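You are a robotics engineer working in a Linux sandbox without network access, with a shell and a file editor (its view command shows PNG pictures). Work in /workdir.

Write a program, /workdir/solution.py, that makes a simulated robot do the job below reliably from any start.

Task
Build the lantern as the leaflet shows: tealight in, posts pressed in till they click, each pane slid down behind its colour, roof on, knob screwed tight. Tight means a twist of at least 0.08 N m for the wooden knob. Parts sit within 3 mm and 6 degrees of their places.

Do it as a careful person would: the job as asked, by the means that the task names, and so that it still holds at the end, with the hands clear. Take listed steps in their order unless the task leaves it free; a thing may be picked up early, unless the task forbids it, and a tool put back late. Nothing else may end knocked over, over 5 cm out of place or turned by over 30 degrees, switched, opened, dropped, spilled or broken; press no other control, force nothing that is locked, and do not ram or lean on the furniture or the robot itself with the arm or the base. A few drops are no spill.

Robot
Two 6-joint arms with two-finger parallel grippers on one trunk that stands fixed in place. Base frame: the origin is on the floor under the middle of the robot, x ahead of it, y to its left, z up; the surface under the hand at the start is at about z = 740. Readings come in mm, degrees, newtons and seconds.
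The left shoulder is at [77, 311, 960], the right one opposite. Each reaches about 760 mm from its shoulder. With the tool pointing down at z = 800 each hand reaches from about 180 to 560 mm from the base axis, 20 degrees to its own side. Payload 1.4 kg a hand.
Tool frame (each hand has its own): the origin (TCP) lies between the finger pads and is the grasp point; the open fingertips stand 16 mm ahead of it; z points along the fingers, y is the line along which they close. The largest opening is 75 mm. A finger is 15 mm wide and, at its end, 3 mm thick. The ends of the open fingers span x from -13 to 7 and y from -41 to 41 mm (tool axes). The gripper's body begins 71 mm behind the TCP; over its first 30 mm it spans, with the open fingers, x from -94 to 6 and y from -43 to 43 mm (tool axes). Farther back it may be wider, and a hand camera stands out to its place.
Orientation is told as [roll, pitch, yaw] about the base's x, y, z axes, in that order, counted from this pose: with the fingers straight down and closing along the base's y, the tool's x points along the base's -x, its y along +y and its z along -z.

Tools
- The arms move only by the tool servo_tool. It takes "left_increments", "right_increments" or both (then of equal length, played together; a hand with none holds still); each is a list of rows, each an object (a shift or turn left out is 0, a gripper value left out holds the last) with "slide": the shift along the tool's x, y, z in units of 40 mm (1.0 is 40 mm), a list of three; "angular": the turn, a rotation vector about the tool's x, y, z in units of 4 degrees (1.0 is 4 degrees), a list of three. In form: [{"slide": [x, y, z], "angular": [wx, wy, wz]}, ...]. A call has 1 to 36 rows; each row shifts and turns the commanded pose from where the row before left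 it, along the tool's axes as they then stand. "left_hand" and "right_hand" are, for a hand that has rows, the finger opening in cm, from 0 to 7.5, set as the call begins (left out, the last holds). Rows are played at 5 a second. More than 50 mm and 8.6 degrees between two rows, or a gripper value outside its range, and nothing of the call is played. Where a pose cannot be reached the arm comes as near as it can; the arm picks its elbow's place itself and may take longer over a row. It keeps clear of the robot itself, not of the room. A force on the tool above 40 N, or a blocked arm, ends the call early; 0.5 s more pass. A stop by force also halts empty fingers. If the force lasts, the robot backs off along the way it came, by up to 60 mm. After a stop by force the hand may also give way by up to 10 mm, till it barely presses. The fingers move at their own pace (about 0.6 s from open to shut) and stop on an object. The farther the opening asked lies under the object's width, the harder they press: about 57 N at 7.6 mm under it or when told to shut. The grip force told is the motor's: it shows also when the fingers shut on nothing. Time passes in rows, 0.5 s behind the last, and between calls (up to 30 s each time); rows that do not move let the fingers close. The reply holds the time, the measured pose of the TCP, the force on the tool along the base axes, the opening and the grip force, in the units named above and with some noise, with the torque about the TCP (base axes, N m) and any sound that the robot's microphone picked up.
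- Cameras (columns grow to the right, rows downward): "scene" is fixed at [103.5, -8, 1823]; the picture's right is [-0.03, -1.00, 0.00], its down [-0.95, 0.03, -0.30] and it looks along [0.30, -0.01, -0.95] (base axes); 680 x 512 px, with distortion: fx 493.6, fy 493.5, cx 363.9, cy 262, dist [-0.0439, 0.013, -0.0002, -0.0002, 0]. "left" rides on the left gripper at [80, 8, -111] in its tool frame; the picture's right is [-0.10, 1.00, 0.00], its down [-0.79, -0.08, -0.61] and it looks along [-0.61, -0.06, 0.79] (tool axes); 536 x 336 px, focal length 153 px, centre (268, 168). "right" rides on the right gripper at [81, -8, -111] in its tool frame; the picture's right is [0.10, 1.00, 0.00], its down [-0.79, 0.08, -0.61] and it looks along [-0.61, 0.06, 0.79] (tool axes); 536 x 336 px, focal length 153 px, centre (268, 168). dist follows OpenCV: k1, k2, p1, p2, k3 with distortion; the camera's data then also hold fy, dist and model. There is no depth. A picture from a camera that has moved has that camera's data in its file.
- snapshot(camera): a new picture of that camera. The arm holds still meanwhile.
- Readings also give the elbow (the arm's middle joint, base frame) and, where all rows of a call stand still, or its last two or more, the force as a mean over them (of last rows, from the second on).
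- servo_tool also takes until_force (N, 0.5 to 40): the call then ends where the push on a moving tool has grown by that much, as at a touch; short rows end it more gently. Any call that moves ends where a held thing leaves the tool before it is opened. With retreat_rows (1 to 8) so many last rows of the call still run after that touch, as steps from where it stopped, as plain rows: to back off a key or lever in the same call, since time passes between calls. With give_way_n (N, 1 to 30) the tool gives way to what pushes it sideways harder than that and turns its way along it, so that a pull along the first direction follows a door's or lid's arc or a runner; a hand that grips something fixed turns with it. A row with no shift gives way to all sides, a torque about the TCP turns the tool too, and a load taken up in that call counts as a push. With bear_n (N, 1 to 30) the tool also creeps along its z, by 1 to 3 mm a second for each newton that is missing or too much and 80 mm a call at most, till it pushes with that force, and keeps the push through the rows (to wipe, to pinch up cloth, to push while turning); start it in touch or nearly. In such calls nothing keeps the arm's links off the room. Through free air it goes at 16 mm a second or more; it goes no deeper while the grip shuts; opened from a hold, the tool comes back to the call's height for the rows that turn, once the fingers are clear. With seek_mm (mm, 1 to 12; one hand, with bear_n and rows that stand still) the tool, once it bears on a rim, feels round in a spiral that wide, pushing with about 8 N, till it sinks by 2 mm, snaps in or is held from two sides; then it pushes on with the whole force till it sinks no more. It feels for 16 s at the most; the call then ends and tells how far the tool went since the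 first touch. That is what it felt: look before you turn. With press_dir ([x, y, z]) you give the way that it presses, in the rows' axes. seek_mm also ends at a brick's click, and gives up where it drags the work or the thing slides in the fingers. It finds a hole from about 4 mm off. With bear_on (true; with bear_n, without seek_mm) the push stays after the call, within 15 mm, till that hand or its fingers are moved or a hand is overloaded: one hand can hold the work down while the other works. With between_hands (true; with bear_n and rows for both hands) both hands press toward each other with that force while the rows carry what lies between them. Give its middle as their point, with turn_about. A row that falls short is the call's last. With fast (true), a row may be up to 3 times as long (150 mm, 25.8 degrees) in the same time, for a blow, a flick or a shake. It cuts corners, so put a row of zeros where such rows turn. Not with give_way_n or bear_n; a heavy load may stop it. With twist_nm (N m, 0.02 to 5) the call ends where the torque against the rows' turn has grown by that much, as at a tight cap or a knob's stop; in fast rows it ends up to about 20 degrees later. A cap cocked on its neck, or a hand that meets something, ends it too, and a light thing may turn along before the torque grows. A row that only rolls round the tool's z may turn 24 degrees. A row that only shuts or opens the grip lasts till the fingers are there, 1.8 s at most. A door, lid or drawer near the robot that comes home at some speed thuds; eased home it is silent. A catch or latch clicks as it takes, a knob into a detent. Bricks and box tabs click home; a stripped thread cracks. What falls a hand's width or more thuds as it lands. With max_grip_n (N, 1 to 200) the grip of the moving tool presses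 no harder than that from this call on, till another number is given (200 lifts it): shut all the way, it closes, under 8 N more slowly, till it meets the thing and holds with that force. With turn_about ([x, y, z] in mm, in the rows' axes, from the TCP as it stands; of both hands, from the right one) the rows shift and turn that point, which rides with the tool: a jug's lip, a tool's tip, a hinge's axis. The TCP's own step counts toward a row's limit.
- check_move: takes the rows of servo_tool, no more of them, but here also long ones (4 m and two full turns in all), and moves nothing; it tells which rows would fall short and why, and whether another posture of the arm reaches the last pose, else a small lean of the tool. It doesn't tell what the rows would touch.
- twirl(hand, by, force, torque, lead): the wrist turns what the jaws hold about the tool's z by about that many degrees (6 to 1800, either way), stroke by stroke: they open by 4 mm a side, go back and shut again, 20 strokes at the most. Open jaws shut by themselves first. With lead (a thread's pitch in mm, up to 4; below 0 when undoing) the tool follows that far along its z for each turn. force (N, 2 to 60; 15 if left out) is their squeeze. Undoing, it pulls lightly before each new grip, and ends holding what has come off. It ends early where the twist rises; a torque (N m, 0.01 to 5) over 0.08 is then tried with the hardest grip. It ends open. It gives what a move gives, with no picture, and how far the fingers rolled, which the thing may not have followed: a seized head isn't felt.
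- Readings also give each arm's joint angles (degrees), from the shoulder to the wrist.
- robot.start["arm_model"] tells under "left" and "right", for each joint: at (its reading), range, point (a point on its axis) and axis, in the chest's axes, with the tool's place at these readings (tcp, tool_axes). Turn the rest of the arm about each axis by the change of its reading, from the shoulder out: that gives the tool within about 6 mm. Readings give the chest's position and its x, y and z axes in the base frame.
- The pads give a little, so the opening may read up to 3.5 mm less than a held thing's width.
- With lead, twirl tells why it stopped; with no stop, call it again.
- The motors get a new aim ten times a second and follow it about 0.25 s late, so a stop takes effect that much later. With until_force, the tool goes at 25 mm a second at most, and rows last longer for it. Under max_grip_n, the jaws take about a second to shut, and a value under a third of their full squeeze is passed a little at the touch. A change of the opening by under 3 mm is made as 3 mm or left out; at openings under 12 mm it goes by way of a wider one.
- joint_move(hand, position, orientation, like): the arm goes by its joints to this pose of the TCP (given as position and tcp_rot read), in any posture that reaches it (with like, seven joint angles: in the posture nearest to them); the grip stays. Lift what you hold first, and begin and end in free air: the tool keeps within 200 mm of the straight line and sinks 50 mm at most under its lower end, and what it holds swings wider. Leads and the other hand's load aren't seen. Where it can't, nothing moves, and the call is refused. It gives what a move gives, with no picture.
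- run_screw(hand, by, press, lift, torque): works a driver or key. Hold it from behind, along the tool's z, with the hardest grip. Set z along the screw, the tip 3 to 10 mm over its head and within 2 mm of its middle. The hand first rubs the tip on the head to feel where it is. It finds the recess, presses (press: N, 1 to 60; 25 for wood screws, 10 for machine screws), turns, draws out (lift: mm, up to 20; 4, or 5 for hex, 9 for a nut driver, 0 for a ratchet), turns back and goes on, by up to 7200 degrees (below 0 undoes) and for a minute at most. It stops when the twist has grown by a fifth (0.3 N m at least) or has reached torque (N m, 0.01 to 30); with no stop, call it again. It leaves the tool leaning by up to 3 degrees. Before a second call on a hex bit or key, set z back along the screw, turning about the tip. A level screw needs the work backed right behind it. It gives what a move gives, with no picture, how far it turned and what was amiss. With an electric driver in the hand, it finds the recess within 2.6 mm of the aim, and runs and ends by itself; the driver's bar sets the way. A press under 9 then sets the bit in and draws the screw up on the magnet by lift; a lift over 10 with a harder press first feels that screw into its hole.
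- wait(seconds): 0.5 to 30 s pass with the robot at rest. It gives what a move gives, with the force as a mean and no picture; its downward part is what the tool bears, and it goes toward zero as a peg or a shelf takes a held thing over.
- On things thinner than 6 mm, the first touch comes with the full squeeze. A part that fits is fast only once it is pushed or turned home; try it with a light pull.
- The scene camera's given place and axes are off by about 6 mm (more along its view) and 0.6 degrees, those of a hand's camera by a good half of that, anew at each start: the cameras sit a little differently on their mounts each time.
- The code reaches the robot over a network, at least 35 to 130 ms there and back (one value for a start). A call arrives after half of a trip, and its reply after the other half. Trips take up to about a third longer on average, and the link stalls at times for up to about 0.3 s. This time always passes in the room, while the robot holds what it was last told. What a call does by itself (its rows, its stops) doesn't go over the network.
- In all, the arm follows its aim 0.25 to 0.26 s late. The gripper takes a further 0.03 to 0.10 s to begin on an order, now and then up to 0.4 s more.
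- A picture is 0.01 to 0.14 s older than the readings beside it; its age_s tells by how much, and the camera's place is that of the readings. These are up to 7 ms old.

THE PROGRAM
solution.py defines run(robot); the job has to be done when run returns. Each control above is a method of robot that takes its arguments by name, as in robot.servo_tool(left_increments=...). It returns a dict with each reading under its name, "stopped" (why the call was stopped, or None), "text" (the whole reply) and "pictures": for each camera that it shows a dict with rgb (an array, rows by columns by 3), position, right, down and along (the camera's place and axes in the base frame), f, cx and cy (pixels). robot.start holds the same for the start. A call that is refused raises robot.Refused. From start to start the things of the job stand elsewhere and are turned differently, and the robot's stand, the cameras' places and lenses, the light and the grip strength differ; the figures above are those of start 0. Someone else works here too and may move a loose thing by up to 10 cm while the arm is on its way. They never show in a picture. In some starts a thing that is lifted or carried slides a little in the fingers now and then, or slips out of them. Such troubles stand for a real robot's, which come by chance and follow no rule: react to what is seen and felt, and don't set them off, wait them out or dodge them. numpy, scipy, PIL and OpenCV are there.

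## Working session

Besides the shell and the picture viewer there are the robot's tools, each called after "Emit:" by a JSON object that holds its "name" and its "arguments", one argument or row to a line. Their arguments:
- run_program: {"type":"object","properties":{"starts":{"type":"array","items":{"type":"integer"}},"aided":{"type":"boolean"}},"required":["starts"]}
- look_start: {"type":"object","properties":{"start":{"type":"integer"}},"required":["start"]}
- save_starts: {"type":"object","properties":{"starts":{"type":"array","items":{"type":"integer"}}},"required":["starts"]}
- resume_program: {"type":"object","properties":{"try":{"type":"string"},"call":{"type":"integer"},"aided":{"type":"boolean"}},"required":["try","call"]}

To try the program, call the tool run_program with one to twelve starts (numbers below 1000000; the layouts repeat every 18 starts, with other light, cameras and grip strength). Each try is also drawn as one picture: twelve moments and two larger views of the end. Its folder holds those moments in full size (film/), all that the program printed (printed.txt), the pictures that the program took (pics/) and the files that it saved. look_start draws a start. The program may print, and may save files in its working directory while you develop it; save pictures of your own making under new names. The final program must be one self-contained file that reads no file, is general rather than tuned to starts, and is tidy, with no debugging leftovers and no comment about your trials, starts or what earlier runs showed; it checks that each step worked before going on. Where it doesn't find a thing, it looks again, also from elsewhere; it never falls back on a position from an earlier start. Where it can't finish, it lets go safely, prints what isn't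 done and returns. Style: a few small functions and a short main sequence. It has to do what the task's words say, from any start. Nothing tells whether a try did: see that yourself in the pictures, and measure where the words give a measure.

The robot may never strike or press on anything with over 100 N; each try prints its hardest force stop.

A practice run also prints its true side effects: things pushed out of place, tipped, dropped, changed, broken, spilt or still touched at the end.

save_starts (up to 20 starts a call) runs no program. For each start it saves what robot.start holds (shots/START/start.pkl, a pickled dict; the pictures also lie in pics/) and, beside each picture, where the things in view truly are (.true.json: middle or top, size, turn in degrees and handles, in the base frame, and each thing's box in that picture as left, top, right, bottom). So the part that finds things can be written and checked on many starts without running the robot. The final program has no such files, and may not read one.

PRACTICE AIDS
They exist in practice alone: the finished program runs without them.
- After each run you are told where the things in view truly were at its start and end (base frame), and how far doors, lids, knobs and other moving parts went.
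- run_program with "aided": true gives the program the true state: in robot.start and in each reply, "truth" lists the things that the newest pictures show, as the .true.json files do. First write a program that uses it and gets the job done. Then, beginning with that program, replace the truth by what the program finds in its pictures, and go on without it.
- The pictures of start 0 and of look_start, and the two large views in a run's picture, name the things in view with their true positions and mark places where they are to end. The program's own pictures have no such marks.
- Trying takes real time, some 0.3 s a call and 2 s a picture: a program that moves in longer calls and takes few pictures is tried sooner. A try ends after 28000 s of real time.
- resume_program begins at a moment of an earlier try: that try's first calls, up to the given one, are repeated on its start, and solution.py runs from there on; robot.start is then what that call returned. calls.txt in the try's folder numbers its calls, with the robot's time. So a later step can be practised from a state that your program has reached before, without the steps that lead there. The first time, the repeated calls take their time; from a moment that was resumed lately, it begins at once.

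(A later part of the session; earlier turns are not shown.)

Emit:
{"name": "run_program", "arguments": {
  "starts": [235,216,100,101,102,103,104,105,106,107,108,109],
  "aided": true
}}

```text
start 235: the program ran to its end; ended at 521 s after 434 calls; force stops 0; side effects: none; picture: runs/063_start235/film.png
truly, at the start (base frame, mm): beeswax tealight middle [540.0, -383.0, 756.0], turned -108.0 degrees; red glass pane middle [442.0, -265.0, 798.0], turned -90.0 degrees; blue glass pane middle [542.0, -150.0, 798.0], turned -90.0 degrees; yellow glass pane middle [442.0, -155.0, 798.0], turned -90.0 degrees; green glass pane middle [542.0, -260.0, 798.0], turned -90.0 degrees; lantern roof middle [449.0, 230.0, 777.0], turned -82.0 degrees; grooved lantern post middle [553.0, 325.0, 807.0], turned -90.0 degrees; grooved lantern post middle [553.0, 265.0, 807.0], turned -90.0 degrees; grooved lantern post middle [553.0, 205.0, 807.0], turned -90.0 degrees; grooved lantern post middle [553.0, 145.0, 807.0], turned -90.0 degrees; wooden knob middle [496.0, 403.0, 762.0], turned 90.0 degrees; purple moon cloth middle [418.0, 605.0, 763.0], its own corners [[350.0, 643.0, 740.0], [337.0, 532.0, 741.0], [557.0, 514.0, 740.0], [476.0, 714.0, 740.0]], 38% lying open
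truly, at the end (base frame, mm): beeswax tealight middle [485.0, 11.0, 771.0], turned -68.0 degrees; red glass pane middle [443.0, -265.0, 798.0], turned -90.0 degrees; blue glass pane middle [543.0, -150.0, 798.0], turned -90.0 degrees; yellow glass pane middle [443.0, -155.0, 798.0], turned -90.0 degrees; green glass pane middle [543.0, -260.0, 798.0], turned -90.0 degrees; lantern roof middle [449.0, 230.0, 777.0], turned -82.0 degrees; grooved lantern post middle [441.0, 54.0, 814.0], turned -90.0 degrees; grooved lantern post middle [441.0, -34.0, 814.0], turned -90.0 degrees; grooved lantern post middle [529.0, 54.0, 814.0], turned -89.0 degrees; grooved lantern post middle [529.0, -34.0, 814.0], turned -90.0 degrees; wooden knob middle [496.0, 403.0, 762.0], turned 90.0 degrees; slate lantern base middle [485.0, 10.0, 759.0], turned -90.0 degrees; lantern board middle [485.0, 10.0, 752.0], turned -90.0 degrees; lantern leaflet middle [711.0, 23.0, 873.0], turned -91.0 degrees
7]
[433 519s]     swing l [-68.1 191.5 200.6] yaw -64 lean 56 lag [1.8 1.5 0.6]
[434 521s]     fingers l 0 -> 0.0 38.5
Traceback (most recent call last):
  File "solution.py", line 1544, in run
    _run(robot)
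    ~~~~^^^^^^^
  File "solution.py", line 1420, in run
    build(bench)
    ~~~~~^^^^^^^
  File "solution.py", line 1404, in build
    insist(arm, parts.pop(0))
    ~~~~~~^^^^^^^^^^^^^^^^^^^
  File "solution.py", line 1457, in g
    if before: before(*a, **k)
               ~~~~~~^^^^^^^^^
  File "solution.py", line 1570, in _early
    if part.is_pane: raise RuntimeError("enough")
                     ^^^^^^^^^^^^^^^^^^^^^^^^^^^^
RuntimeError: enough

[434 521s] END cpu 76 wall 612

start 216: the program ran to its end; ended at 358 s after 296 calls; force stops 0; side effects: none; picture: runs/063_start216/film.png
truly, at the start (base frame, mm): beeswax tealight middle [429.0, -436.0, 747.0], turned -18.0 degrees; red glass pane middle [392.0, -265.0, 798.0], turned -90.0 degrees; blue glass pane middle [492.0, -150.0, 798.0], turned -90.0 degrees; yellow glass pane middle [392.0, -155.0, 798.0], turned -90.0 degrees; green glass pane middle [492.0, -260.0, 798.0], turned -90.0 degrees; lantern roof middle [399.0, 230.0, 777.0], turned -82.0 degrees; grooved lantern post middle [503.0, 325.0, 807.0], turned -90.0 degrees; grooved lantern post middle [503.0, 265.0, 807.0], turned -90.0 degrees; grooved lantern post middle [503.0, 205.0, 807.0], turned -90.0 degrees; grooved lantern post middle [503.0, 145.0, 807.0], turned -90.0 degrees; wooden knob middle [455.0, 380.0, 766.0], turned -90.0 degrees; purple moon cloth middle [368.0, 605.0, 763.0], its own corners [[300.0, 643.0, 740.0], [287.0, 532.0, 741.0], [507.0, 514.0, 740.0], [426.0, 714.0, 740.0]], 38% lying open
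truly, at the end (base frame, mm): beeswax tealight middle [435.0, 9.0, 771.0], turned 99.0 degrees; red glass pane middle [392.0, -265.0, 798.0], turned -90.0 degrees; blue glass pane middle [492.0, -150.0, 798.0], turned -90.0 degrees; yellow glass pane middle [392.0, -155.0, 798.0], turned -90.0 degrees; green glass pane middle [492.0, -260.0, 798.0], turned -90.0 degrees; lantern roof middle [399.0, 230.0, 777.0], turned -82.0 degrees; grooved lantern post middle [391.0, 54.0, 814.0], turned -89.0 degrees; grooved lantern post middle [391.0, -34.0, 814.0], turned -90.0 degrees; grooved lantern post middle [479.0, 54.0, 814.0], turned -89.0 degrees; grooved lantern post middle [479.0, -34.0, 814.0], turned -91.0 degrees; wooden knob middle [455.0, 380.0, 766.0], turned -90.0 degrees; slate lantern base middle [435.0, 10.0, 759.0], turned -90.0 degrees; lantern board middle [435.0, 10.0, 752.0], turned -90.0 degrees; lantern leaflet middle [676.0, 49.0, 873.0], turned -92.0 degrees
[295 356s]     swing l [-69.1 190.8 199.5] yaw -65 lean 56 lag [ 0.9  0.8 -0.6]
[296 358s]     fingers l 0 -> 0.0 40.4
Traceback (most recent call last):
  File "solution.py", line 1544, in run
    _run(robot)
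    ~~~~^^^^^^^
  File "solution.py", line 1420, in run
    build(bench)
    ~~~~~^^^^^^^
  File "solution.py", line 1404, in build
    insist(arm, parts.pop(0))
    ~~~~~~^^^^^^^^^^^^^^^^^^^
  File "solution.py", line 1457, in g
    if before: before(*a, **k)
               ~~~~~~^^^^^^^^^
  File "solution.py", line 1570, in _early
    if part.is_pane: raise RuntimeError("enough")
                     ^^^^^^^^^^^^^^^^^^^^^^^^^^^^
RuntimeError: enough

[296 358s] END cpu 52 wall 457

start 100: the program ran to its end; ended at 400 s after 250 calls; force stops 0; side effects: none; picture: runs/063_start100/film.png
truly, at the start (base frame, mm): beeswax tealight middle [572.0, -417.0, 747.0], turned 124.0 degrees; red glass pane middle [442.0, -265.0, 798.0], turned -90.0 degrees; blue glass pane middle [542.0, -150.0, 798.0], turned -90.0 degrees; yellow glass pane middle [442.0, -155.0, 798.0], turned -90.0 degrees; green glass pane middle [542.0, -260.0, 798.0], turned -90.0 degrees; lantern roof middle [449.0, 230.0, 777.0], turned -82.0 degrees; grooved lantern post middle [553.0, 325.0, 807.0], turned -90.0 degrees; grooved lantern post middle [553.0, 265.0, 807.0], turned -90.0 degrees; grooved lantern post middle [553.0, 205.0, 807.0], turned -90.0 degrees; grooved lantern post middle [553.0, 145.0, 807.0], turned -90.0 degrees; wooden knob middle [503.0, 444.0, 753.0], turned 98.0 degrees; purple moon cloth middle [418.0, 605.0, 763.0], its own corners [[350.0, 643.0, 740.0], [337.0, 532.0, 741.0], [557.0, 514.0, 740.0], [476.0, 714.0, 740.0]], 38% lying open
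truly, at the end (base frame, mm): beeswax tealight middle [486.0, 10.0, 771.0], turned -156.0 degrees; red glass pane middle [442.0, -265.0, 798.0], turned -90.0 degrees; blue glass pane middle [542.0, -150.0, 798.0], turned -90.0 degrees; yellow glass pane middle [442.0, -155.0, 798.0], turned -90.0 degrees; green glass pane middle [542.0, -260.0, 798.0], turned -90.0 degrees; lantern roof middle [449.0, 230.0, 777.0], turned -82.0 degrees; grooved lantern post middle [553.0, 325.0, 807.0], turned -90.0 degrees; grooved lantern post middle [579.0, 269.0, 767.0], turned -90.0 degrees; grooved lantern post middle [529.0, 54.0, 814.0], turned -90.0 degrees; grooved lantern post middle [529.0, -34.0, 814.0], turned -90.0 degrees; wooden knob middle [503.0, 444.0, 753.0], turned 98.0 degrees; slate lantern base middle [485.0, 10.0, 759.0], turned -90.0 degrees; lantern board middle [485.0, 10.0, 752.0], turned -90.0 degrees; lantern leaflet middle [724.0, 13.0, 873.0], turned -88.0 degrees
.5   0.  115.1  -0.4] [53.2 52.  56.9 43.1 57.7 60.1 71.2 34.6]
[247 390s]     swing l [ 94.5 254.3  64.7] yaw 90 lean 10 lag [-0.3 -2.1 -0.4]
[248 390s]     look l 82 0.84 jump [ 0.1  0.2  0.1 -0.   0.   0. ] base [ 0.1  0.1 -0.1]
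[248 390s]    spot post 82 True [ 54.  260.2  16.   -2.9 115.2   1.1] [65.9 71.5 36.3 36.7 39.7 29.9 78.3]
[248 390s]   plan post inf  cpu 79
no grip takes the post to its place; trying again
Stopped, as the post could not be fitted. Not fitted: post, post, yellow pane, green pane, red pane, blue pane, roof, knob.
[249 398s]     swing l [-70.8 190.6 199.6] yaw -65 lean 56 lag [-0.8  0.6 -0.4]
[250 400s]     fingers l 0 -> 0.0 42.4
[250 400s] END cpu 80 wall 451

start 101: the program ran to its end; ended at 361 s after 301 calls; force stops 0; side effects: none; picture: runs/063_start101/film.png
truly, at the start (base frame, mm): beeswax tealight middle [567.0, -467.0, 747.0], turned -112.0 degrees; red glass pane middle [442.0, -265.0, 798.0], turned -90.0 degrees; blue glass pane middle [542.0, -150.0, 798.0], turned -90.0 degrees; yellow glass pane middle [442.0, -155.0, 798.0], turned -90.0 degrees; green glass pane middle [542.0, -260.0, 798.0], turned -90.0 degrees; lantern roof middle [449.0, 230.0, 777.0], turned -82.0 degrees; grooved lantern post middle [553.0, 325.0, 807.0], turned -90.0 degrees; grooved lantern post middle [553.0, 265.0, 807.0], turned -90.0 degrees; grooved lantern post middle [553.0, 205.0, 807.0], turned -90.0 degrees; grooved lantern post middle [553.0, 145.0, 807.0], turned -90.0 degrees; wooden knob middle [496.0, 343.0, 762.0], turned 116.0 degrees; purple moon cloth middle [418.0, 605.0, 763.0], its own corners [[350.0, 643.0, 740.0], [337.0, 532.0, 741.0], [557.0, 514.0, 740.0], [476.0, 714.0, 740.0]], 38% lying open
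truly, at the end (base frame, mm): beeswax tealight middle [485.0, 9.0, 771.0], turned -134.0 degrees; red glass pane middle [442.0, -265.0, 798.0], turned -90.0 degrees; blue glass pane middle [542.0, -150.0, 798.0], turned -90.0 degrees; yellow glass pane middle [442.0, -155.0, 798.0], turned -90.0 degrees; green glass pane middle [542.0, -260.0, 798.0], turned -90.0 degrees; lantern roof middle [449.0, 230.0, 777.0], turned -82.0 degrees; grooved lantern post middle [441.0, 54.0, 814.0], turned -90.0 degrees; grooved lantern post middle [441.0, -34.0, 814.0], turned -90.0 degrees; grooved lantern post middle [529.0, 54.0, 814.0], turned -90.0 degrees; grooved lantern post middle [529.0, -34.0, 814.0], turned -180.0 degrees; wooden knob middle [496.0, 343.0, 762.0], turned 116.0 degrees; slate lantern base middle [485.0, 10.0, 759.0], turned -90.0 degrees; lantern board middle [485.0, 10.0, 752.0], turned -90.0 degrees; lantern leaflet middle [727.0, 56.0, 873.0], turned -91.0 degrees
[300 359s]     swing l [-69.4 190.8 199.3] yaw -65 lean 56 lag [ 0.7  0.9 -0.7]
[301 361s]     fingers l 0 -> 0.0 35.7
Traceback (most recent call last):
  File "solution.py", line 1544, in run
    _run(robot)
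    ~~~~^^^^^^^
  File "solution.py", line 1420, in run
    build(bench)
    ~~~~~^^^^^^^
  File "solution.py", line 1404, in build
    insist(arm, parts.pop(0))
    ~~~~~~^^^^^^^^^^^^^^^^^^^
  File "solution.py", line 1457, in g
    if before: before(*a, **k)
               ~~~~~~^^^^^^^^^
  File "solution.py", line 1570, in _early
    if part.is_pane: raise RuntimeError("enough")
                     ^^^^^^^^^^^^^^^^^^^^^^^^^^^^
RuntimeError: enough

[301 361s] END cpu 56 wall 433

start 102: the program ran to its end; ended at 300 s after 263 calls; force stops 0; side effects: none; picture: runs/063_start102/film.png
truly, at the start (base frame, mm): beeswax tealight middle [413.0, -453.0, 747.0], turned -86.0 degrees; red glass pane middle [442.0, -265.0, 798.0], turned -90.0 degrees; blue glass pane middle [542.0, -150.0, 798.0], turned -90.0 degrees; yellow glass pane middle [442.0, -155.0, 798.0], turned -90.0 degrees; green glass pane middle [542.0, -260.0, 798.0], turned -90.0 degrees; lantern roof middle [449.0, 230.0, 777.0], turned -82.0 degrees; grooved lantern post middle [553.0, 325.0, 807.0], turned -90.0 degrees; grooved lantern post middle [553.0, 265.0, 807.0], turned -90.0 degrees; grooved lantern post middle [553.0, 205.0, 807.0], turned -90.0 degrees; grooved lantern post middle [553.0, 145.0, 807.0], turned -90.0 degrees; wooden knob middle [493.0, 391.0, 762.0], turned 45.0 degrees; purple moon cloth middle [418.0, 605.0, 763.0], its own corners [[350.0, 643.0, 740.0], [337.0, 532.0, 741.0], [557.0, 514.0, 740.0], [476.0, 714.0, 740.0]], 38% lying open
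truly, at the end (base frame, mm): beeswax tealight middle [486.0, 10.0, 771.0], turned -107.0 degrees; red glass pane middle [442.0, -265.0, 798.0], turned -90.0 degrees; blue glass pane middle [542.0, -150.0, 798.0], turned -90.0 degrees; yellow glass pane middle [442.0, -155.0, 798.0], turned -90.0 degrees; green glass pane middle [542.0, -260.0, 798.0], turned -90.0 degrees; lantern roof middle [449.0, 230.0, 777.0], turned -82.0 degrees; grooved lantern post middle [441.0, 54.0, 814.0], turned -90.0 degrees; grooved lantern post middle [441.0, -34.0, 814.0], turned -90.0 degrees; grooved lantern post middle [529.0, 54.0, 814.0], turned -90.0 degrees; grooved lantern post middle [529.0, -34.0, 814.0], turned -179.0 degrees; wooden knob middle [494.0, 391.0, 762.0], turned 45.0 degrees; slate lantern base middle [485.0, 10.0, 759.0], turned -90.0 degrees; lantern board middle [485.0, 10.0, 752.0], turned -90.0 degrees; lantern leaflet middle [719.0, 85.0, 873.0], turned -91.0 degrees
[262 298s]     swing l [-69.  191.2 198.9] yaw -65 lean 56 lag [ 1.   1.2 -1.2]
[263 300s]     fingers l 0 -> 0.0 40.3
Traceback (most recent call last):
  File "solution.py", line 1544, in run
    _run(robot)
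    ~~~~^^^^^^^
  File "solution.py", line 1420, in run
    build(bench)
    ~~~~~^^^^^^^
  File "solution.py", line 1404, in build
    insist(arm, parts.pop(0))
    ~~~~~~^^^^^^^^^^^^^^^^^^^
  File "solution.py", line 1457, in g
    if before: before(*a, **k)
               ~~~~~~^^^^^^^^^
  File "solution.py", line 1570, in _early
    if part.is_pane: raise RuntimeError("enough")
                     ^^^^^^^^^^^^^^^^^^^^^^^^^^^^
RuntimeError: enough

[263 300s] END cpu 34 wall 359

start 103: the program ran to its end; ended at 623 s after 427 calls; force stops 0; side effects: none; picture: runs/063_start103/film.png
truly, at the start (base frame, mm): beeswax tealight middle [525.0, -355.0, 756.0], turned -90.0 degrees; red glass pane middle [442.0, -265.0, 798.0], turned -90.0 degrees; blue glass pane middle [542.0, -150.0, 798.0], turned -90.0 degrees; yellow glass pane middle [442.0, -155.0, 798.0], turned -90.0 degrees; green glass pane middle [542.0, -260.0, 798.0], turned -90.0 degrees; lantern roof middle [449.0, 230.0, 777.0], turned -82.0 degrees; grooved lantern post middle [553.0, 325.0, 807.0], turned -90.0 degrees; grooved lantern post middle [553.0, 265.0, 807.0], turned -90.0 degrees; grooved lantern post middle [553.0, 205.0, 807.0], turned -90.0 degrees; grooved lantern post middle [553.0, 145.0, 807.0], turned -90.0 degrees; wooden knob middle [505.0, 380.0, 766.0], turned -90.0 degrees; purple moon cloth middle [418.0, 605.0, 763.0], its own corners [[350.0, 643.0, 740.0], [337.0, 532.0, 741.0], [557.0, 514.0, 740.0], [476.0, 714.0, 740.0]], 38% lying open
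truly, at the end (base frame, mm): beeswax tealight middle [486.0, 10.0, 771.0], turned -112.0 degrees; red glass pane middle [442.0, -265.0, 798.0], turned -90.0 degrees; blue glass pane middle [542.0, -150.0, 798.0], turned -90.0 degrees; yellow glass pane middle [442.0, -155.0, 798.0], turned -90.0 degrees; green glass pane middle [538.0, -260.0, 798.0], turned -90.0 degrees; lantern roof middle [449.0, 230.0, 777.0], turned -82.0 degrees; grooved lantern post middle [575.0, 324.0, 769.0], turned -91.0 degrees; grooved lantern post middle [441.0, -34.0, 814.0], turned -90.0 degrees; grooved lantern post middle [529.0, 54.0, 814.0], turned -89.0 degrees; grooved lantern post middle [529.0, -34.0, 814.0], turned -90.0 degrees; wooden knob middle [505.0, 380.0, 766.0], turned -90.0 degrees; slate lantern base middle [485.0, 10.0, 759.0], turned -90.0 degrees; lantern board middle [485.0, 10.0, 752.0], turned -90.0 degrees; lantern leaflet middle [721.0, 62.0, 873.0], turned -91.0 degrees
wing r [ -23.4 -179.6  147.9] yaw 1 lean 10 lag [0.2 0.8 0.7]
[424 616s]     swing r [  12.9 -114.7   77.9] yaw 0 lean 10 lag [0.3 0.  0.4]
[425 616s]     look r 153 0.82 jump [ 0.1  0.1 -0.  -0.  -0.  -0. ] base [0.3 0.2 0.1]
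[425 616s]    spot post 153 True [  -5.2 -228.   -12.5  -69.6   69.4   68.6] [74.9 74.9 41.2 39.8 82.  77.7  1.8]
[425 616s]   plan post inf  cpu 170
no grip takes the post to its place; trying again
Stopped, as the post could not be fitted. Not fitted: post, yellow pane, green pane, red pane, blue pane, roof, knob.
[426 622s]     swing r [ -70.  -190.3  198.3] yaw 65 lean 56 lag [ 0.1 -0.3 -1.9]
[427 623s]     fingers r 0 -> 0.0 18.6
[427 623s] END cpu 171 wall 746

start 104: the program ran to its end; ended at 1160 s after 629 calls; force stops 0; side effects: none; picture: runs/063_start104/film.png
truly, at the start (base frame, mm): beeswax tealight middle [542.0, -376.0, 756.0], turned 125.0 degrees; red glass pane middle [442.0, -265.0, 798.0], turned -90.0 degrees; blue glass pane middle [542.0, -150.0, 798.0], turned -90.0 degrees; yellow glass pane middle [442.0, -155.0, 798.0], turned -90.0 degrees; green glass pane middle [542.0, -260.0, 798.0], turned -90.0 degrees; lantern roof middle [449.0, 230.0, 777.0], turned -82.0 degrees; grooved lantern post middle [553.0, 325.0, 807.0], turned -90.0 degrees; grooved lantern post middle [553.0, 265.0, 807.0], turned -90.0 degrees; grooved lantern post middle [553.0, 205.0, 807.0], turned -90.0 degrees; grooved lantern post middle [553.0, 145.0, 807.0], turned -90.0 degrees; wooden knob middle [498.0, 350.0, 762.0], turned -66.0 degrees; purple moon cloth middle [418.0, 605.0, 763.0], its own corners [[350.0, 643.0, 740.0], [337.0, 532.0, 741.0], [557.0, 514.0, 740.0], [476.0, 714.0, 740.0]], 38% lying open
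truly, at the end (base frame, mm): beeswax tealight middle [484.0, 10.0, 771.0], turned -137.0 degrees; red glass pane middle [442.0, -265.0, 798.0], turned -90.0 degrees; blue glass pane middle [542.0, -150.0, 798.0], turned -90.0 degrees; yellow glass pane middle [442.0, -155.0, 798.0], turned -90.0 degrees; green glass pane middle [542.0, -260.0, 798.0], turned -90.0 degrees; lantern roof middle [449.0, 230.0, 777.0], turned -82.0 degrees; grooved lantern post middle [553.0, 325.0, 807.0], turned -91.0 degrees; grooved lantern post middle [553.0, 265.0, 807.0], turned -90.0 degrees; grooved lantern post middle [553.0, 205.0, 807.0], turned -90.0 degrees; grooved lantern post middle [317.0, 222.0, 748.0], turned -176.0 degrees; wooden knob middle [498.0, 350.0, 762.0], turned -66.0 degrees; slate lantern base middle [485.0, 10.0, 759.0], turned -90.0 degrees; lantern board middle [485.0, 10.0, 752.0], turned -90.0 degrees; lantern leaflet middle [714.0, 7.0, 873.0], turned -91.0 degrees
 16.1] true [-169.  212.  -14.] tilt 87
[623 1149s]       sink [-0.7 -1.   3.8] [-0.1  0.2  0.1] lag [-1.8  0.3  2.1] limit 5.4 F [-4.1  2.7 16.1] [ 0.3  0.1 -0.4] 17.3] true [-169.  212.  -15.] tilt 87
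[624 1151s]       sink [-0.4 -0.8  3.6] [-0.7  0.6  0.4] lag [-2.3 -0.1  4.9] limit 5.4 F [-4.7  4.8 26.5] [ 0.5 -0.5 -1. ] 18. ] true [-169.  212.  -15.] tilt 86
[626 1154s]     fingers l 30 -> 30.4 0.1
Stopped, as the post could not be fitted. Not fitted: post, post, post, post, yellow pane, green pane, red pane, blue pane, roof, knob.
[628 1158s]     swing l [-69.  190.6 197.5] yaw -65 lean 55 lag [ 1.   0.7 -2.5]
[629 1160s]     fingers l 0 -> 0.0 39.3
[629 1160s] END cpu 324 wall 1149

start 105: the program ran to its end; ended at 361 s after 284 calls; force stops 0; side effects: none; picture: runs/063_start105/film.png
truly, at the start (base frame, mm): beeswax tealight middle [438.0, -445.0, 747.0], turned -28.0 degrees; red glass pane middle [442.0, -265.0, 798.0], turned -90.0 degrees; blue glass pane middle [542.0, -150.0, 798.0], turned -90.0 degrees; yellow glass pane middle [442.0, -155.0, 798.0], turned -90.0 degrees; green glass pane middle [542.0, -260.0, 798.0], turned -90.0 degrees; lantern roof middle [447.0, 247.0, 777.0], turned 101.0 degrees; grooved lantern post middle [553.0, 325.0, 807.0], turned -90.0 degrees; grooved lantern post middle [553.0, 265.0, 807.0], turned -90.0 degrees; grooved lantern post middle [553.0, 205.0, 807.0], turned -90.0 degrees; grooved lantern post middle [553.0, 145.0, 807.0], turned -90.0 degrees; wooden knob middle [502.0, 437.0, 753.0], turned -177.0 degrees; purple moon cloth middle [418.0, 605.0, 763.0], its own corners [[350.0, 643.0, 740.0], [337.0, 532.0, 741.0], [557.0, 514.0, 740.0], [476.0, 714.0, 740.0]], 38% lying open
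truly, at the end (base frame, mm): beeswax tealight middle [485.0, 10.0, 771.0], turned -70.0 degrees; red glass pane middle [442.0, -265.0, 798.0], turned -90.0 degrees; blue glass pane middle [542.0, -150.0, 798.0], turned -90.0 degrees; yellow glass pane middle [442.0, -155.0, 798.0], turned -90.0 degrees; green glass pane middle [542.0, -260.0, 798.0], turned -90.0 degrees; lantern roof middle [447.0, 247.0, 777.0], turned 101.0 degrees; grooved lantern post middle [441.0, 54.0, 814.0], turned -90.0 degrees; grooved lantern post middle [441.0, -34.0, 814.0], turned -90.0 degrees; grooved lantern post middle [529.0, 54.0, 814.0], turned -90.0 degrees; grooved lantern post middle [529.0, -34.0, 814.0], turned -90.0 degrees; slate lantern base middle [485.0, 10.0, 759.0], turned -90.0 degrees; lantern board middle [485.0, 10.0, 752.0], turned -90.0 degrees; lantern leaflet middle [722.0, 31.0, 873.0], turned -91.0 degrees
[283 359s]     swing l [-69.4 190.7 199.1] yaw -65 lean 56 lag [ 0.6  0.7 -0.9]
[284 361s]     fingers l 0 -> 0.0 41.9
Traceback (most recent call last):
  File "solution.py", line 1544, in run
    _run(robot)
    ~~~~^^^^^^^
  File "solution.py", line 1420, in run
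    build(bench)
    ~~~~~^^^^^^^
  File "solution.py", line 1404, in build
    insist(arm, parts.pop(0))
    ~~~~~~^^^^^^^^^^^^^^^^^^^
  File "solution.py", line 1457, in g
    if before: before(*a, **k)
               ~~~~~~^^^^^^^^^
  File "solution.py", line 1570, in _early
    if part.is_pane: raise RuntimeError("enough")
                     ^^^^^^^^^^^^^^^^^^^^^^^^^^^^
RuntimeError: enough

[284 361s] END cpu 49 wall 430

start 106: the program ran to its end; ended at 343 s after 287 calls; force stops 0; side effects: none; picture: runs/063_start106/film.png
truly, at the start (base frame, mm): beeswax tealight middle [476.0, -462.0, 747.0], turned 174.0 degrees; red glass pane middle [442.0, -265.0, 798.0], turned -90.0 degrees; blue glass pane middle [542.0, -150.0, 798.0], turned -90.0 degrees; yellow glass pane middle [442.0, -155.0, 798.0], turned -90.0 degrees; green glass pane middle [542.0, -260.0, 798.0], turned -90.0 degrees; lantern roof middle [449.0, 230.0, 777.0], turned -82.0 degrees; grooved lantern post middle [553.0, 325.0, 807.0], turned -90.0 degrees; grooved lantern post middle [553.0, 265.0, 807.0], turned -90.0 degrees; grooved lantern post middle [553.0, 205.0, 807.0], turned -90.0 degrees; grooved lantern post middle [553.0, 145.0, 807.0], turned -90.0 degrees; wooden knob middle [505.0, 380.0, 766.0], turned -90.0 degrees; purple moon cloth middle [418.0, 605.0, 763.0], its own corners [[350.0, 643.0, 740.0], [337.0, 532.0, 741.0], [557.0, 514.0, 740.0], [476.0, 714.0, 740.0]], 38% lying open
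truly, at the end (base frame, mm): beeswax tealight middle [486.0, 10.0, 771.0], turned -126.0 degrees; red glass pane middle [442.0, -265.0, 798.0], turned -90.0 degrees; blue glass pane middle [542.0, -150.0, 798.0], turned -90.0 degrees; yellow glass pane middle [442.0, -155.0, 798.0], turned -90.0 degrees; green glass pane middle [542.0, -260.0, 798.0], turned -90.0 degrees; lantern roof middle [449.0, 230.0, 777.0], turned -82.0 degrees; grooved lantern post middle [441.0, 54.0, 814.0], turned -90.0 degrees; grooved lantern post middle [441.0, -34.0, 814.0], turned -90.0 degrees; grooved lantern post middle [529.0, 54.0, 814.0], turned -90.0 degrees; grooved lantern post middle [529.0, -34.0, 814.0], turned -90.0 degrees; wooden knob middle [505.0, 380.0, 766.0], turned -90.0 degrees; slate lantern base middle [485.0, 10.0, 759.0], turned -90.0 degrees; lantern board middle [485.0, 10.0, 752.0], turned -90.0 degrees; lantern leaflet middle [716.0, 0.0, 873.0], turned -88.0 degrees
[286 341s]     swing l [-68.2 189.9 199.7] yaw -65 lean 56 lag [ 1.8 -0.1 -0.2]
[287 343s]     fingers l 0 -> 0.0 35.1
Traceback (most recent call last):
  File "solution.py", line 1544, in run
    _run(robot)
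    ~~~~^^^^^^^
  File "solution.py", line 1420, in run
    build(bench)
    ~~~~~^^^^^^^
  File "solution.py", line 1404, in build
    insist(arm, parts.pop(0))
    ~~~~~~^^^^^^^^^^^^^^^^^^^
  File "solution.py", line 1457, in g
    if before: before(*a, **k)
               ~~~~~~^^^^^^^^^
  File "solution.py", line 1570, in _early
    if part.is_pane: raise RuntimeError("enough")
                     ^^^^^^^^^^^^^^^^^^^^^^^^^^^^
RuntimeError: enough

[287 343s] END cpu 54 wall 455

start 107: the program ran to its end; ended at 490 s after 385 calls; force stops 0; side effects: none; picture: runs/063_start107/film.png
truly, at the start (base frame, mm): beeswax tealight middle [534.0, -398.0, 754.0], turned -126.0 degrees; red glass pane middle [442.0, -265.0, 798.0], turned -90.0 degrees; blue glass pane middle [542.0, -150.0, 798.0], turned -90.0 degrees; yellow glass pane middle [442.0, -155.0, 798.0], turned -90.0 degrees; green glass pane middle [542.0, -260.0, 798.0], turned -90.0 degrees; lantern roof middle [449.0, 230.0, 777.0], turned -82.0 degrees; grooved lantern post middle [553.0, 325.0, 807.0], turned -90.0 degrees; grooved lantern post middle [553.0, 265.0, 807.0], turned -90.0 degrees; grooved lantern post middle [553.0, 205.0, 807.0], turned -90.0 degrees; grooved lantern post middle [553.0, 145.0, 807.0], turned -90.0 degrees; wooden knob middle [494.0, 429.0, 753.0], turned 33.0 degrees; purple moon cloth middle [418.0, 605.0, 763.0], its own corners [[350.0, 643.0, 740.0], [337.0, 532.0, 741.0], [557.0, 514.0, 740.0], [476.0, 714.0, 740.0]], 38% lying open
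truly, at the end (base frame, mm): beeswax tealight middle [485.0, 9.0, 771.0], turned -44.0 degrees; red glass pane middle [443.0, -265.0, 798.0], turned -90.0 degrees; blue glass pane middle [543.0, -150.0, 798.0], turned -90.0 degrees; yellow glass pane middle [443.0, -155.0, 798.0], turned -90.0 degrees; green glass pane middle [543.0, -260.0, 798.0], turned -90.0 degrees; lantern roof middle [449.0, 230.0, 777.0], turned -82.0 degrees; grooved lantern post middle [441.0, 54.0, 814.0], turned -90.0 degrees; grooved lantern post middle [441.0, -34.0, 814.0], turned -90.0 degrees; grooved lantern post middle [529.0, 54.0, 814.0], turned -90.0 degrees; grooved lantern post middle [529.0, -34.0, 814.0], turned -90.0 degrees; wooden knob middle [494.0, 429.0, 753.0], turned 33.0 degrees; slate lantern base middle [485.0, 10.0, 759.0], turned -90.0 degrees; lantern board middle [485.0, 10.0, 752.0], turned -90.0 degrees; lantern leaflet middle [719.0, 4.0, 873.0], turned -91.0 degrees
4]
[384 488s]     swing l [-68.8 190.1 200.1] yaw -64 lean 56 lag [1.2 0.1 0.1]
[385 490s]     fingers l 0 -> 0.0 34.7
Traceback (most recent call last):
  File "solution.py", line 1544, in run
    _run(robot)
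    ~~~~^^^^^^^
  File "solution.py", line 1420, in run
    build(bench)
    ~~~~~^^^^^^^
  File "solution.py", line 1404, in build
    insist(arm, parts.pop(0))
    ~~~~~~^^^^^^^^^^^^^^^^^^^
  File "solution.py", line 1457, in g
    if before: before(*a, **k)
               ~~~~~~^^^^^^^^^
  File "solution.py", line 1570, in _early
    if part.is_pane: raise RuntimeError("enough")
                     ^^^^^^^^^^^^^^^^^^^^^^^^^^^^
RuntimeError: enough

[385 490s] END cpu 94 wall 639

start 108: the program ran to its end; ended at 377 s after 328 calls; force stops 0; side effects: none; picture: runs/063_start108/film.png
truly, at the start (base frame, mm): beeswax tealight middle [429.0, -436.0, 747.0], turned -18.0 degrees; red glass pane middle [392.0, -265.0, 798.0], turned -90.0 degrees; blue glass pane middle [492.0, -150.0, 798.0], turned -90.0 degrees; yellow glass pane middle [392.0, -155.0, 798.0], turned -90.0 degrees; green glass pane middle [492.0, -260.0, 798.0], turned -90.0 degrees; lantern roof middle [399.0, 230.0, 777.0], turned -82.0 degrees; grooved lantern post middle [503.0, 325.0, 807.0], turned -90.0 degrees; grooved lantern post middle [503.0, 265.0, 807.0], turned -90.0 degrees; grooved lantern post middle [503.0, 205.0, 807.0], turned -90.0 degrees; grooved lantern post middle [503.0, 145.0, 807.0], turned -90.0 degrees; wooden knob middle [455.0, 380.0, 766.0], turned -90.0 degrees; purple moon cloth middle [368.0, 605.0, 763.0], its own corners [[300.0, 643.0, 740.0], [287.0, 532.0, 741.0], [507.0, 514.0, 740.0], [426.0, 714.0, 740.0]], 38% lying open
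truly, at the end (base frame, mm): beeswax tealight middle [436.0, 10.0, 771.0], turned -39.0 degrees; red glass pane middle [393.0, -265.0, 798.0], turned -90.0 degrees; blue glass pane middle [493.0, -150.0, 798.0], turned -90.0 degrees; yellow glass pane middle [393.0, -155.0, 798.0], turned -90.0 degrees; green glass pane middle [493.0, -260.0, 798.0], turned -90.0 degrees; lantern roof middle [399.0, 230.0, 777.0], turned -82.0 degrees; grooved lantern post middle [391.0, 54.0, 814.0], turned -90.0 degrees; grooved lantern post middle [391.0, -34.0, 814.0], turned -90.0 degrees; grooved lantern post middle [479.0, 54.0, 814.0], turned -90.0 degrees; grooved lantern post middle [479.0, -34.0, 814.0], turned 90.0 degrees; wooden knob middle [455.0, 380.0, 766.0], turned -90.0 degrees; slate lantern base middle [435.0, 10.0, 759.0], turned -90.0 degrees; lantern board middle [435.0, 10.0, 752.0], turned -90.0 degrees; lantern leaflet middle [675.0, 49.0, 873.0], turned -92.0 degrees
1]
[327 375s]     swing l [-69.  190.  200.5] yaw -65 lean 56 lag [1.  0.1 0.4]
[328 377s]     fingers l 0 -> 0.0 40.4
Traceback (most recent call last):
  File "solution.py", line 1544, in run
    _run(robot)
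    ~~~~^^^^^^^
  File "solution.py", line 1420, in run
    build(bench)
    ~~~~~^^^^^^^
  File "solution.py", line 1404, in build
    insist(arm, parts.pop(0))
    ~~~~~~^^^^^^^^^^^^^^^^^^^
  File "solution.py", line 1457, in g
    if before: before(*a, **k)
               ~~~~~~^^^^^^^^^
  File "solution.py", line 1570, in _early
    if part.is_pane: raise RuntimeError("enough")
                     ^^^^^^^^^^^^^^^^^^^^^^^^^^^^
RuntimeError: enough

[328 377s] END cpu 50 wall 466

start 109: the program ran to its end; ended at 330 s after 279 calls; force stops 0; side effects: none; picture: runs/063_start109/film.png
truly, at the start (base frame, mm): beeswax tealight middle [540.0, -383.0, 756.0], turned -108.0 degrees; red glass pane middle [442.0, -265.0, 798.0], turned -90.0 degrees; blue glass pane middle [542.0, -150.0, 798.0], turned -90.0 degrees; yellow glass pane middle [442.0, -155.0, 798.0], turned -90.0 degrees; green glass pane middle [542.0, -260.0, 798.0], turned -90.0 degrees; lantern roof middle [449.0, 230.0, 777.0], turned -82.0 degrees; grooved lantern post middle [553.0, 325.0, 807.0], turned -90.0 degrees; grooved lantern post middle [553.0, 265.0, 807.0], turned -90.0 degrees; grooved lantern post middle [553.0, 205.0, 807.0], turned -90.0 degrees; grooved lantern post middle [553.0, 145.0, 807.0], turned -90.0 degrees; wooden knob middle [496.0, 403.0, 762.0], turned 90.0 degrees; purple moon cloth middle [418.0, 605.0, 763.0], its own corners [[350.0, 643.0, 740.0], [337.0, 532.0, 741.0], [557.0, 514.0, 740.0], [476.0, 714.0, 740.0]], 38% lying open
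truly, at the end (base frame, mm): beeswax tealight middle [485.0, 10.0, 771.0], turned -29.0 degrees; red glass pane middle [443.0, -265.0, 798.0], turned -90.0 degrees; blue glass pane middle [543.0, -150.0, 798.0], turned -90.0 degrees; yellow glass pane middle [443.0, -155.0, 798.0], turned -90.0 degrees; green glass pane middle [543.0, -260.0, 798.0], turned -90.0 degrees; lantern roof middle [449.0, 230.0, 777.0], turned -82.0 degrees; grooved lantern post middle [441.0, 53.0, 814.0], turned -90.0 degrees; grooved lantern post middle [441.0, -35.0, 814.0], turned -90.0 degrees; grooved lantern post middle [529.0, 54.0, 814.0], turned -89.0 degrees; grooved lantern post middle [529.0, -34.0, 814.0], turned -90.0 degrees; wooden knob middle [496.0, 403.0, 762.0], turned 90.0 degrees; slate lantern base middle [485.0, 10.0, 759.0], turned -90.0 degrees; lantern board middle [485.0, 10.0, 752.0], turned -90.0 degrees; lantern leaflet middle [711.0, 23.0, 873.0], turned -91.0 degrees
[278 328s]     swing l [-69.2 188.7 200.4] yaw -65 lean 56 lag [ 0.9 -1.2  0.4]
[279 330s]     fingers l 0 -> 0.0 38.6
Traceback (most recent call last):
  File "solution.py", line 1544, in run
    _run(robot)
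    ~~~~^^^^^^^
  File "solution.py", line 1420, in run
    build(bench)
    ~~~~~^^^^^^^
  File "solution.py", line 1404, in build
    insist(arm, parts.pop(0))
    ~~~~~~^^^^^^^^^^^^^^^^^^^
  File "solution.py", line 1457, in g
    if before: before(*a, **k)
               ~~~~~~^^^^^^^^^
  File "solution.py", line 1570, in _early
    if part.is_pane: raise RuntimeError("enough")
                     ^^^^^^^^^^^^^^^^^^^^^^^^^^^^
RuntimeError: enough

[279 330s] END cpu 36 wall 408
```

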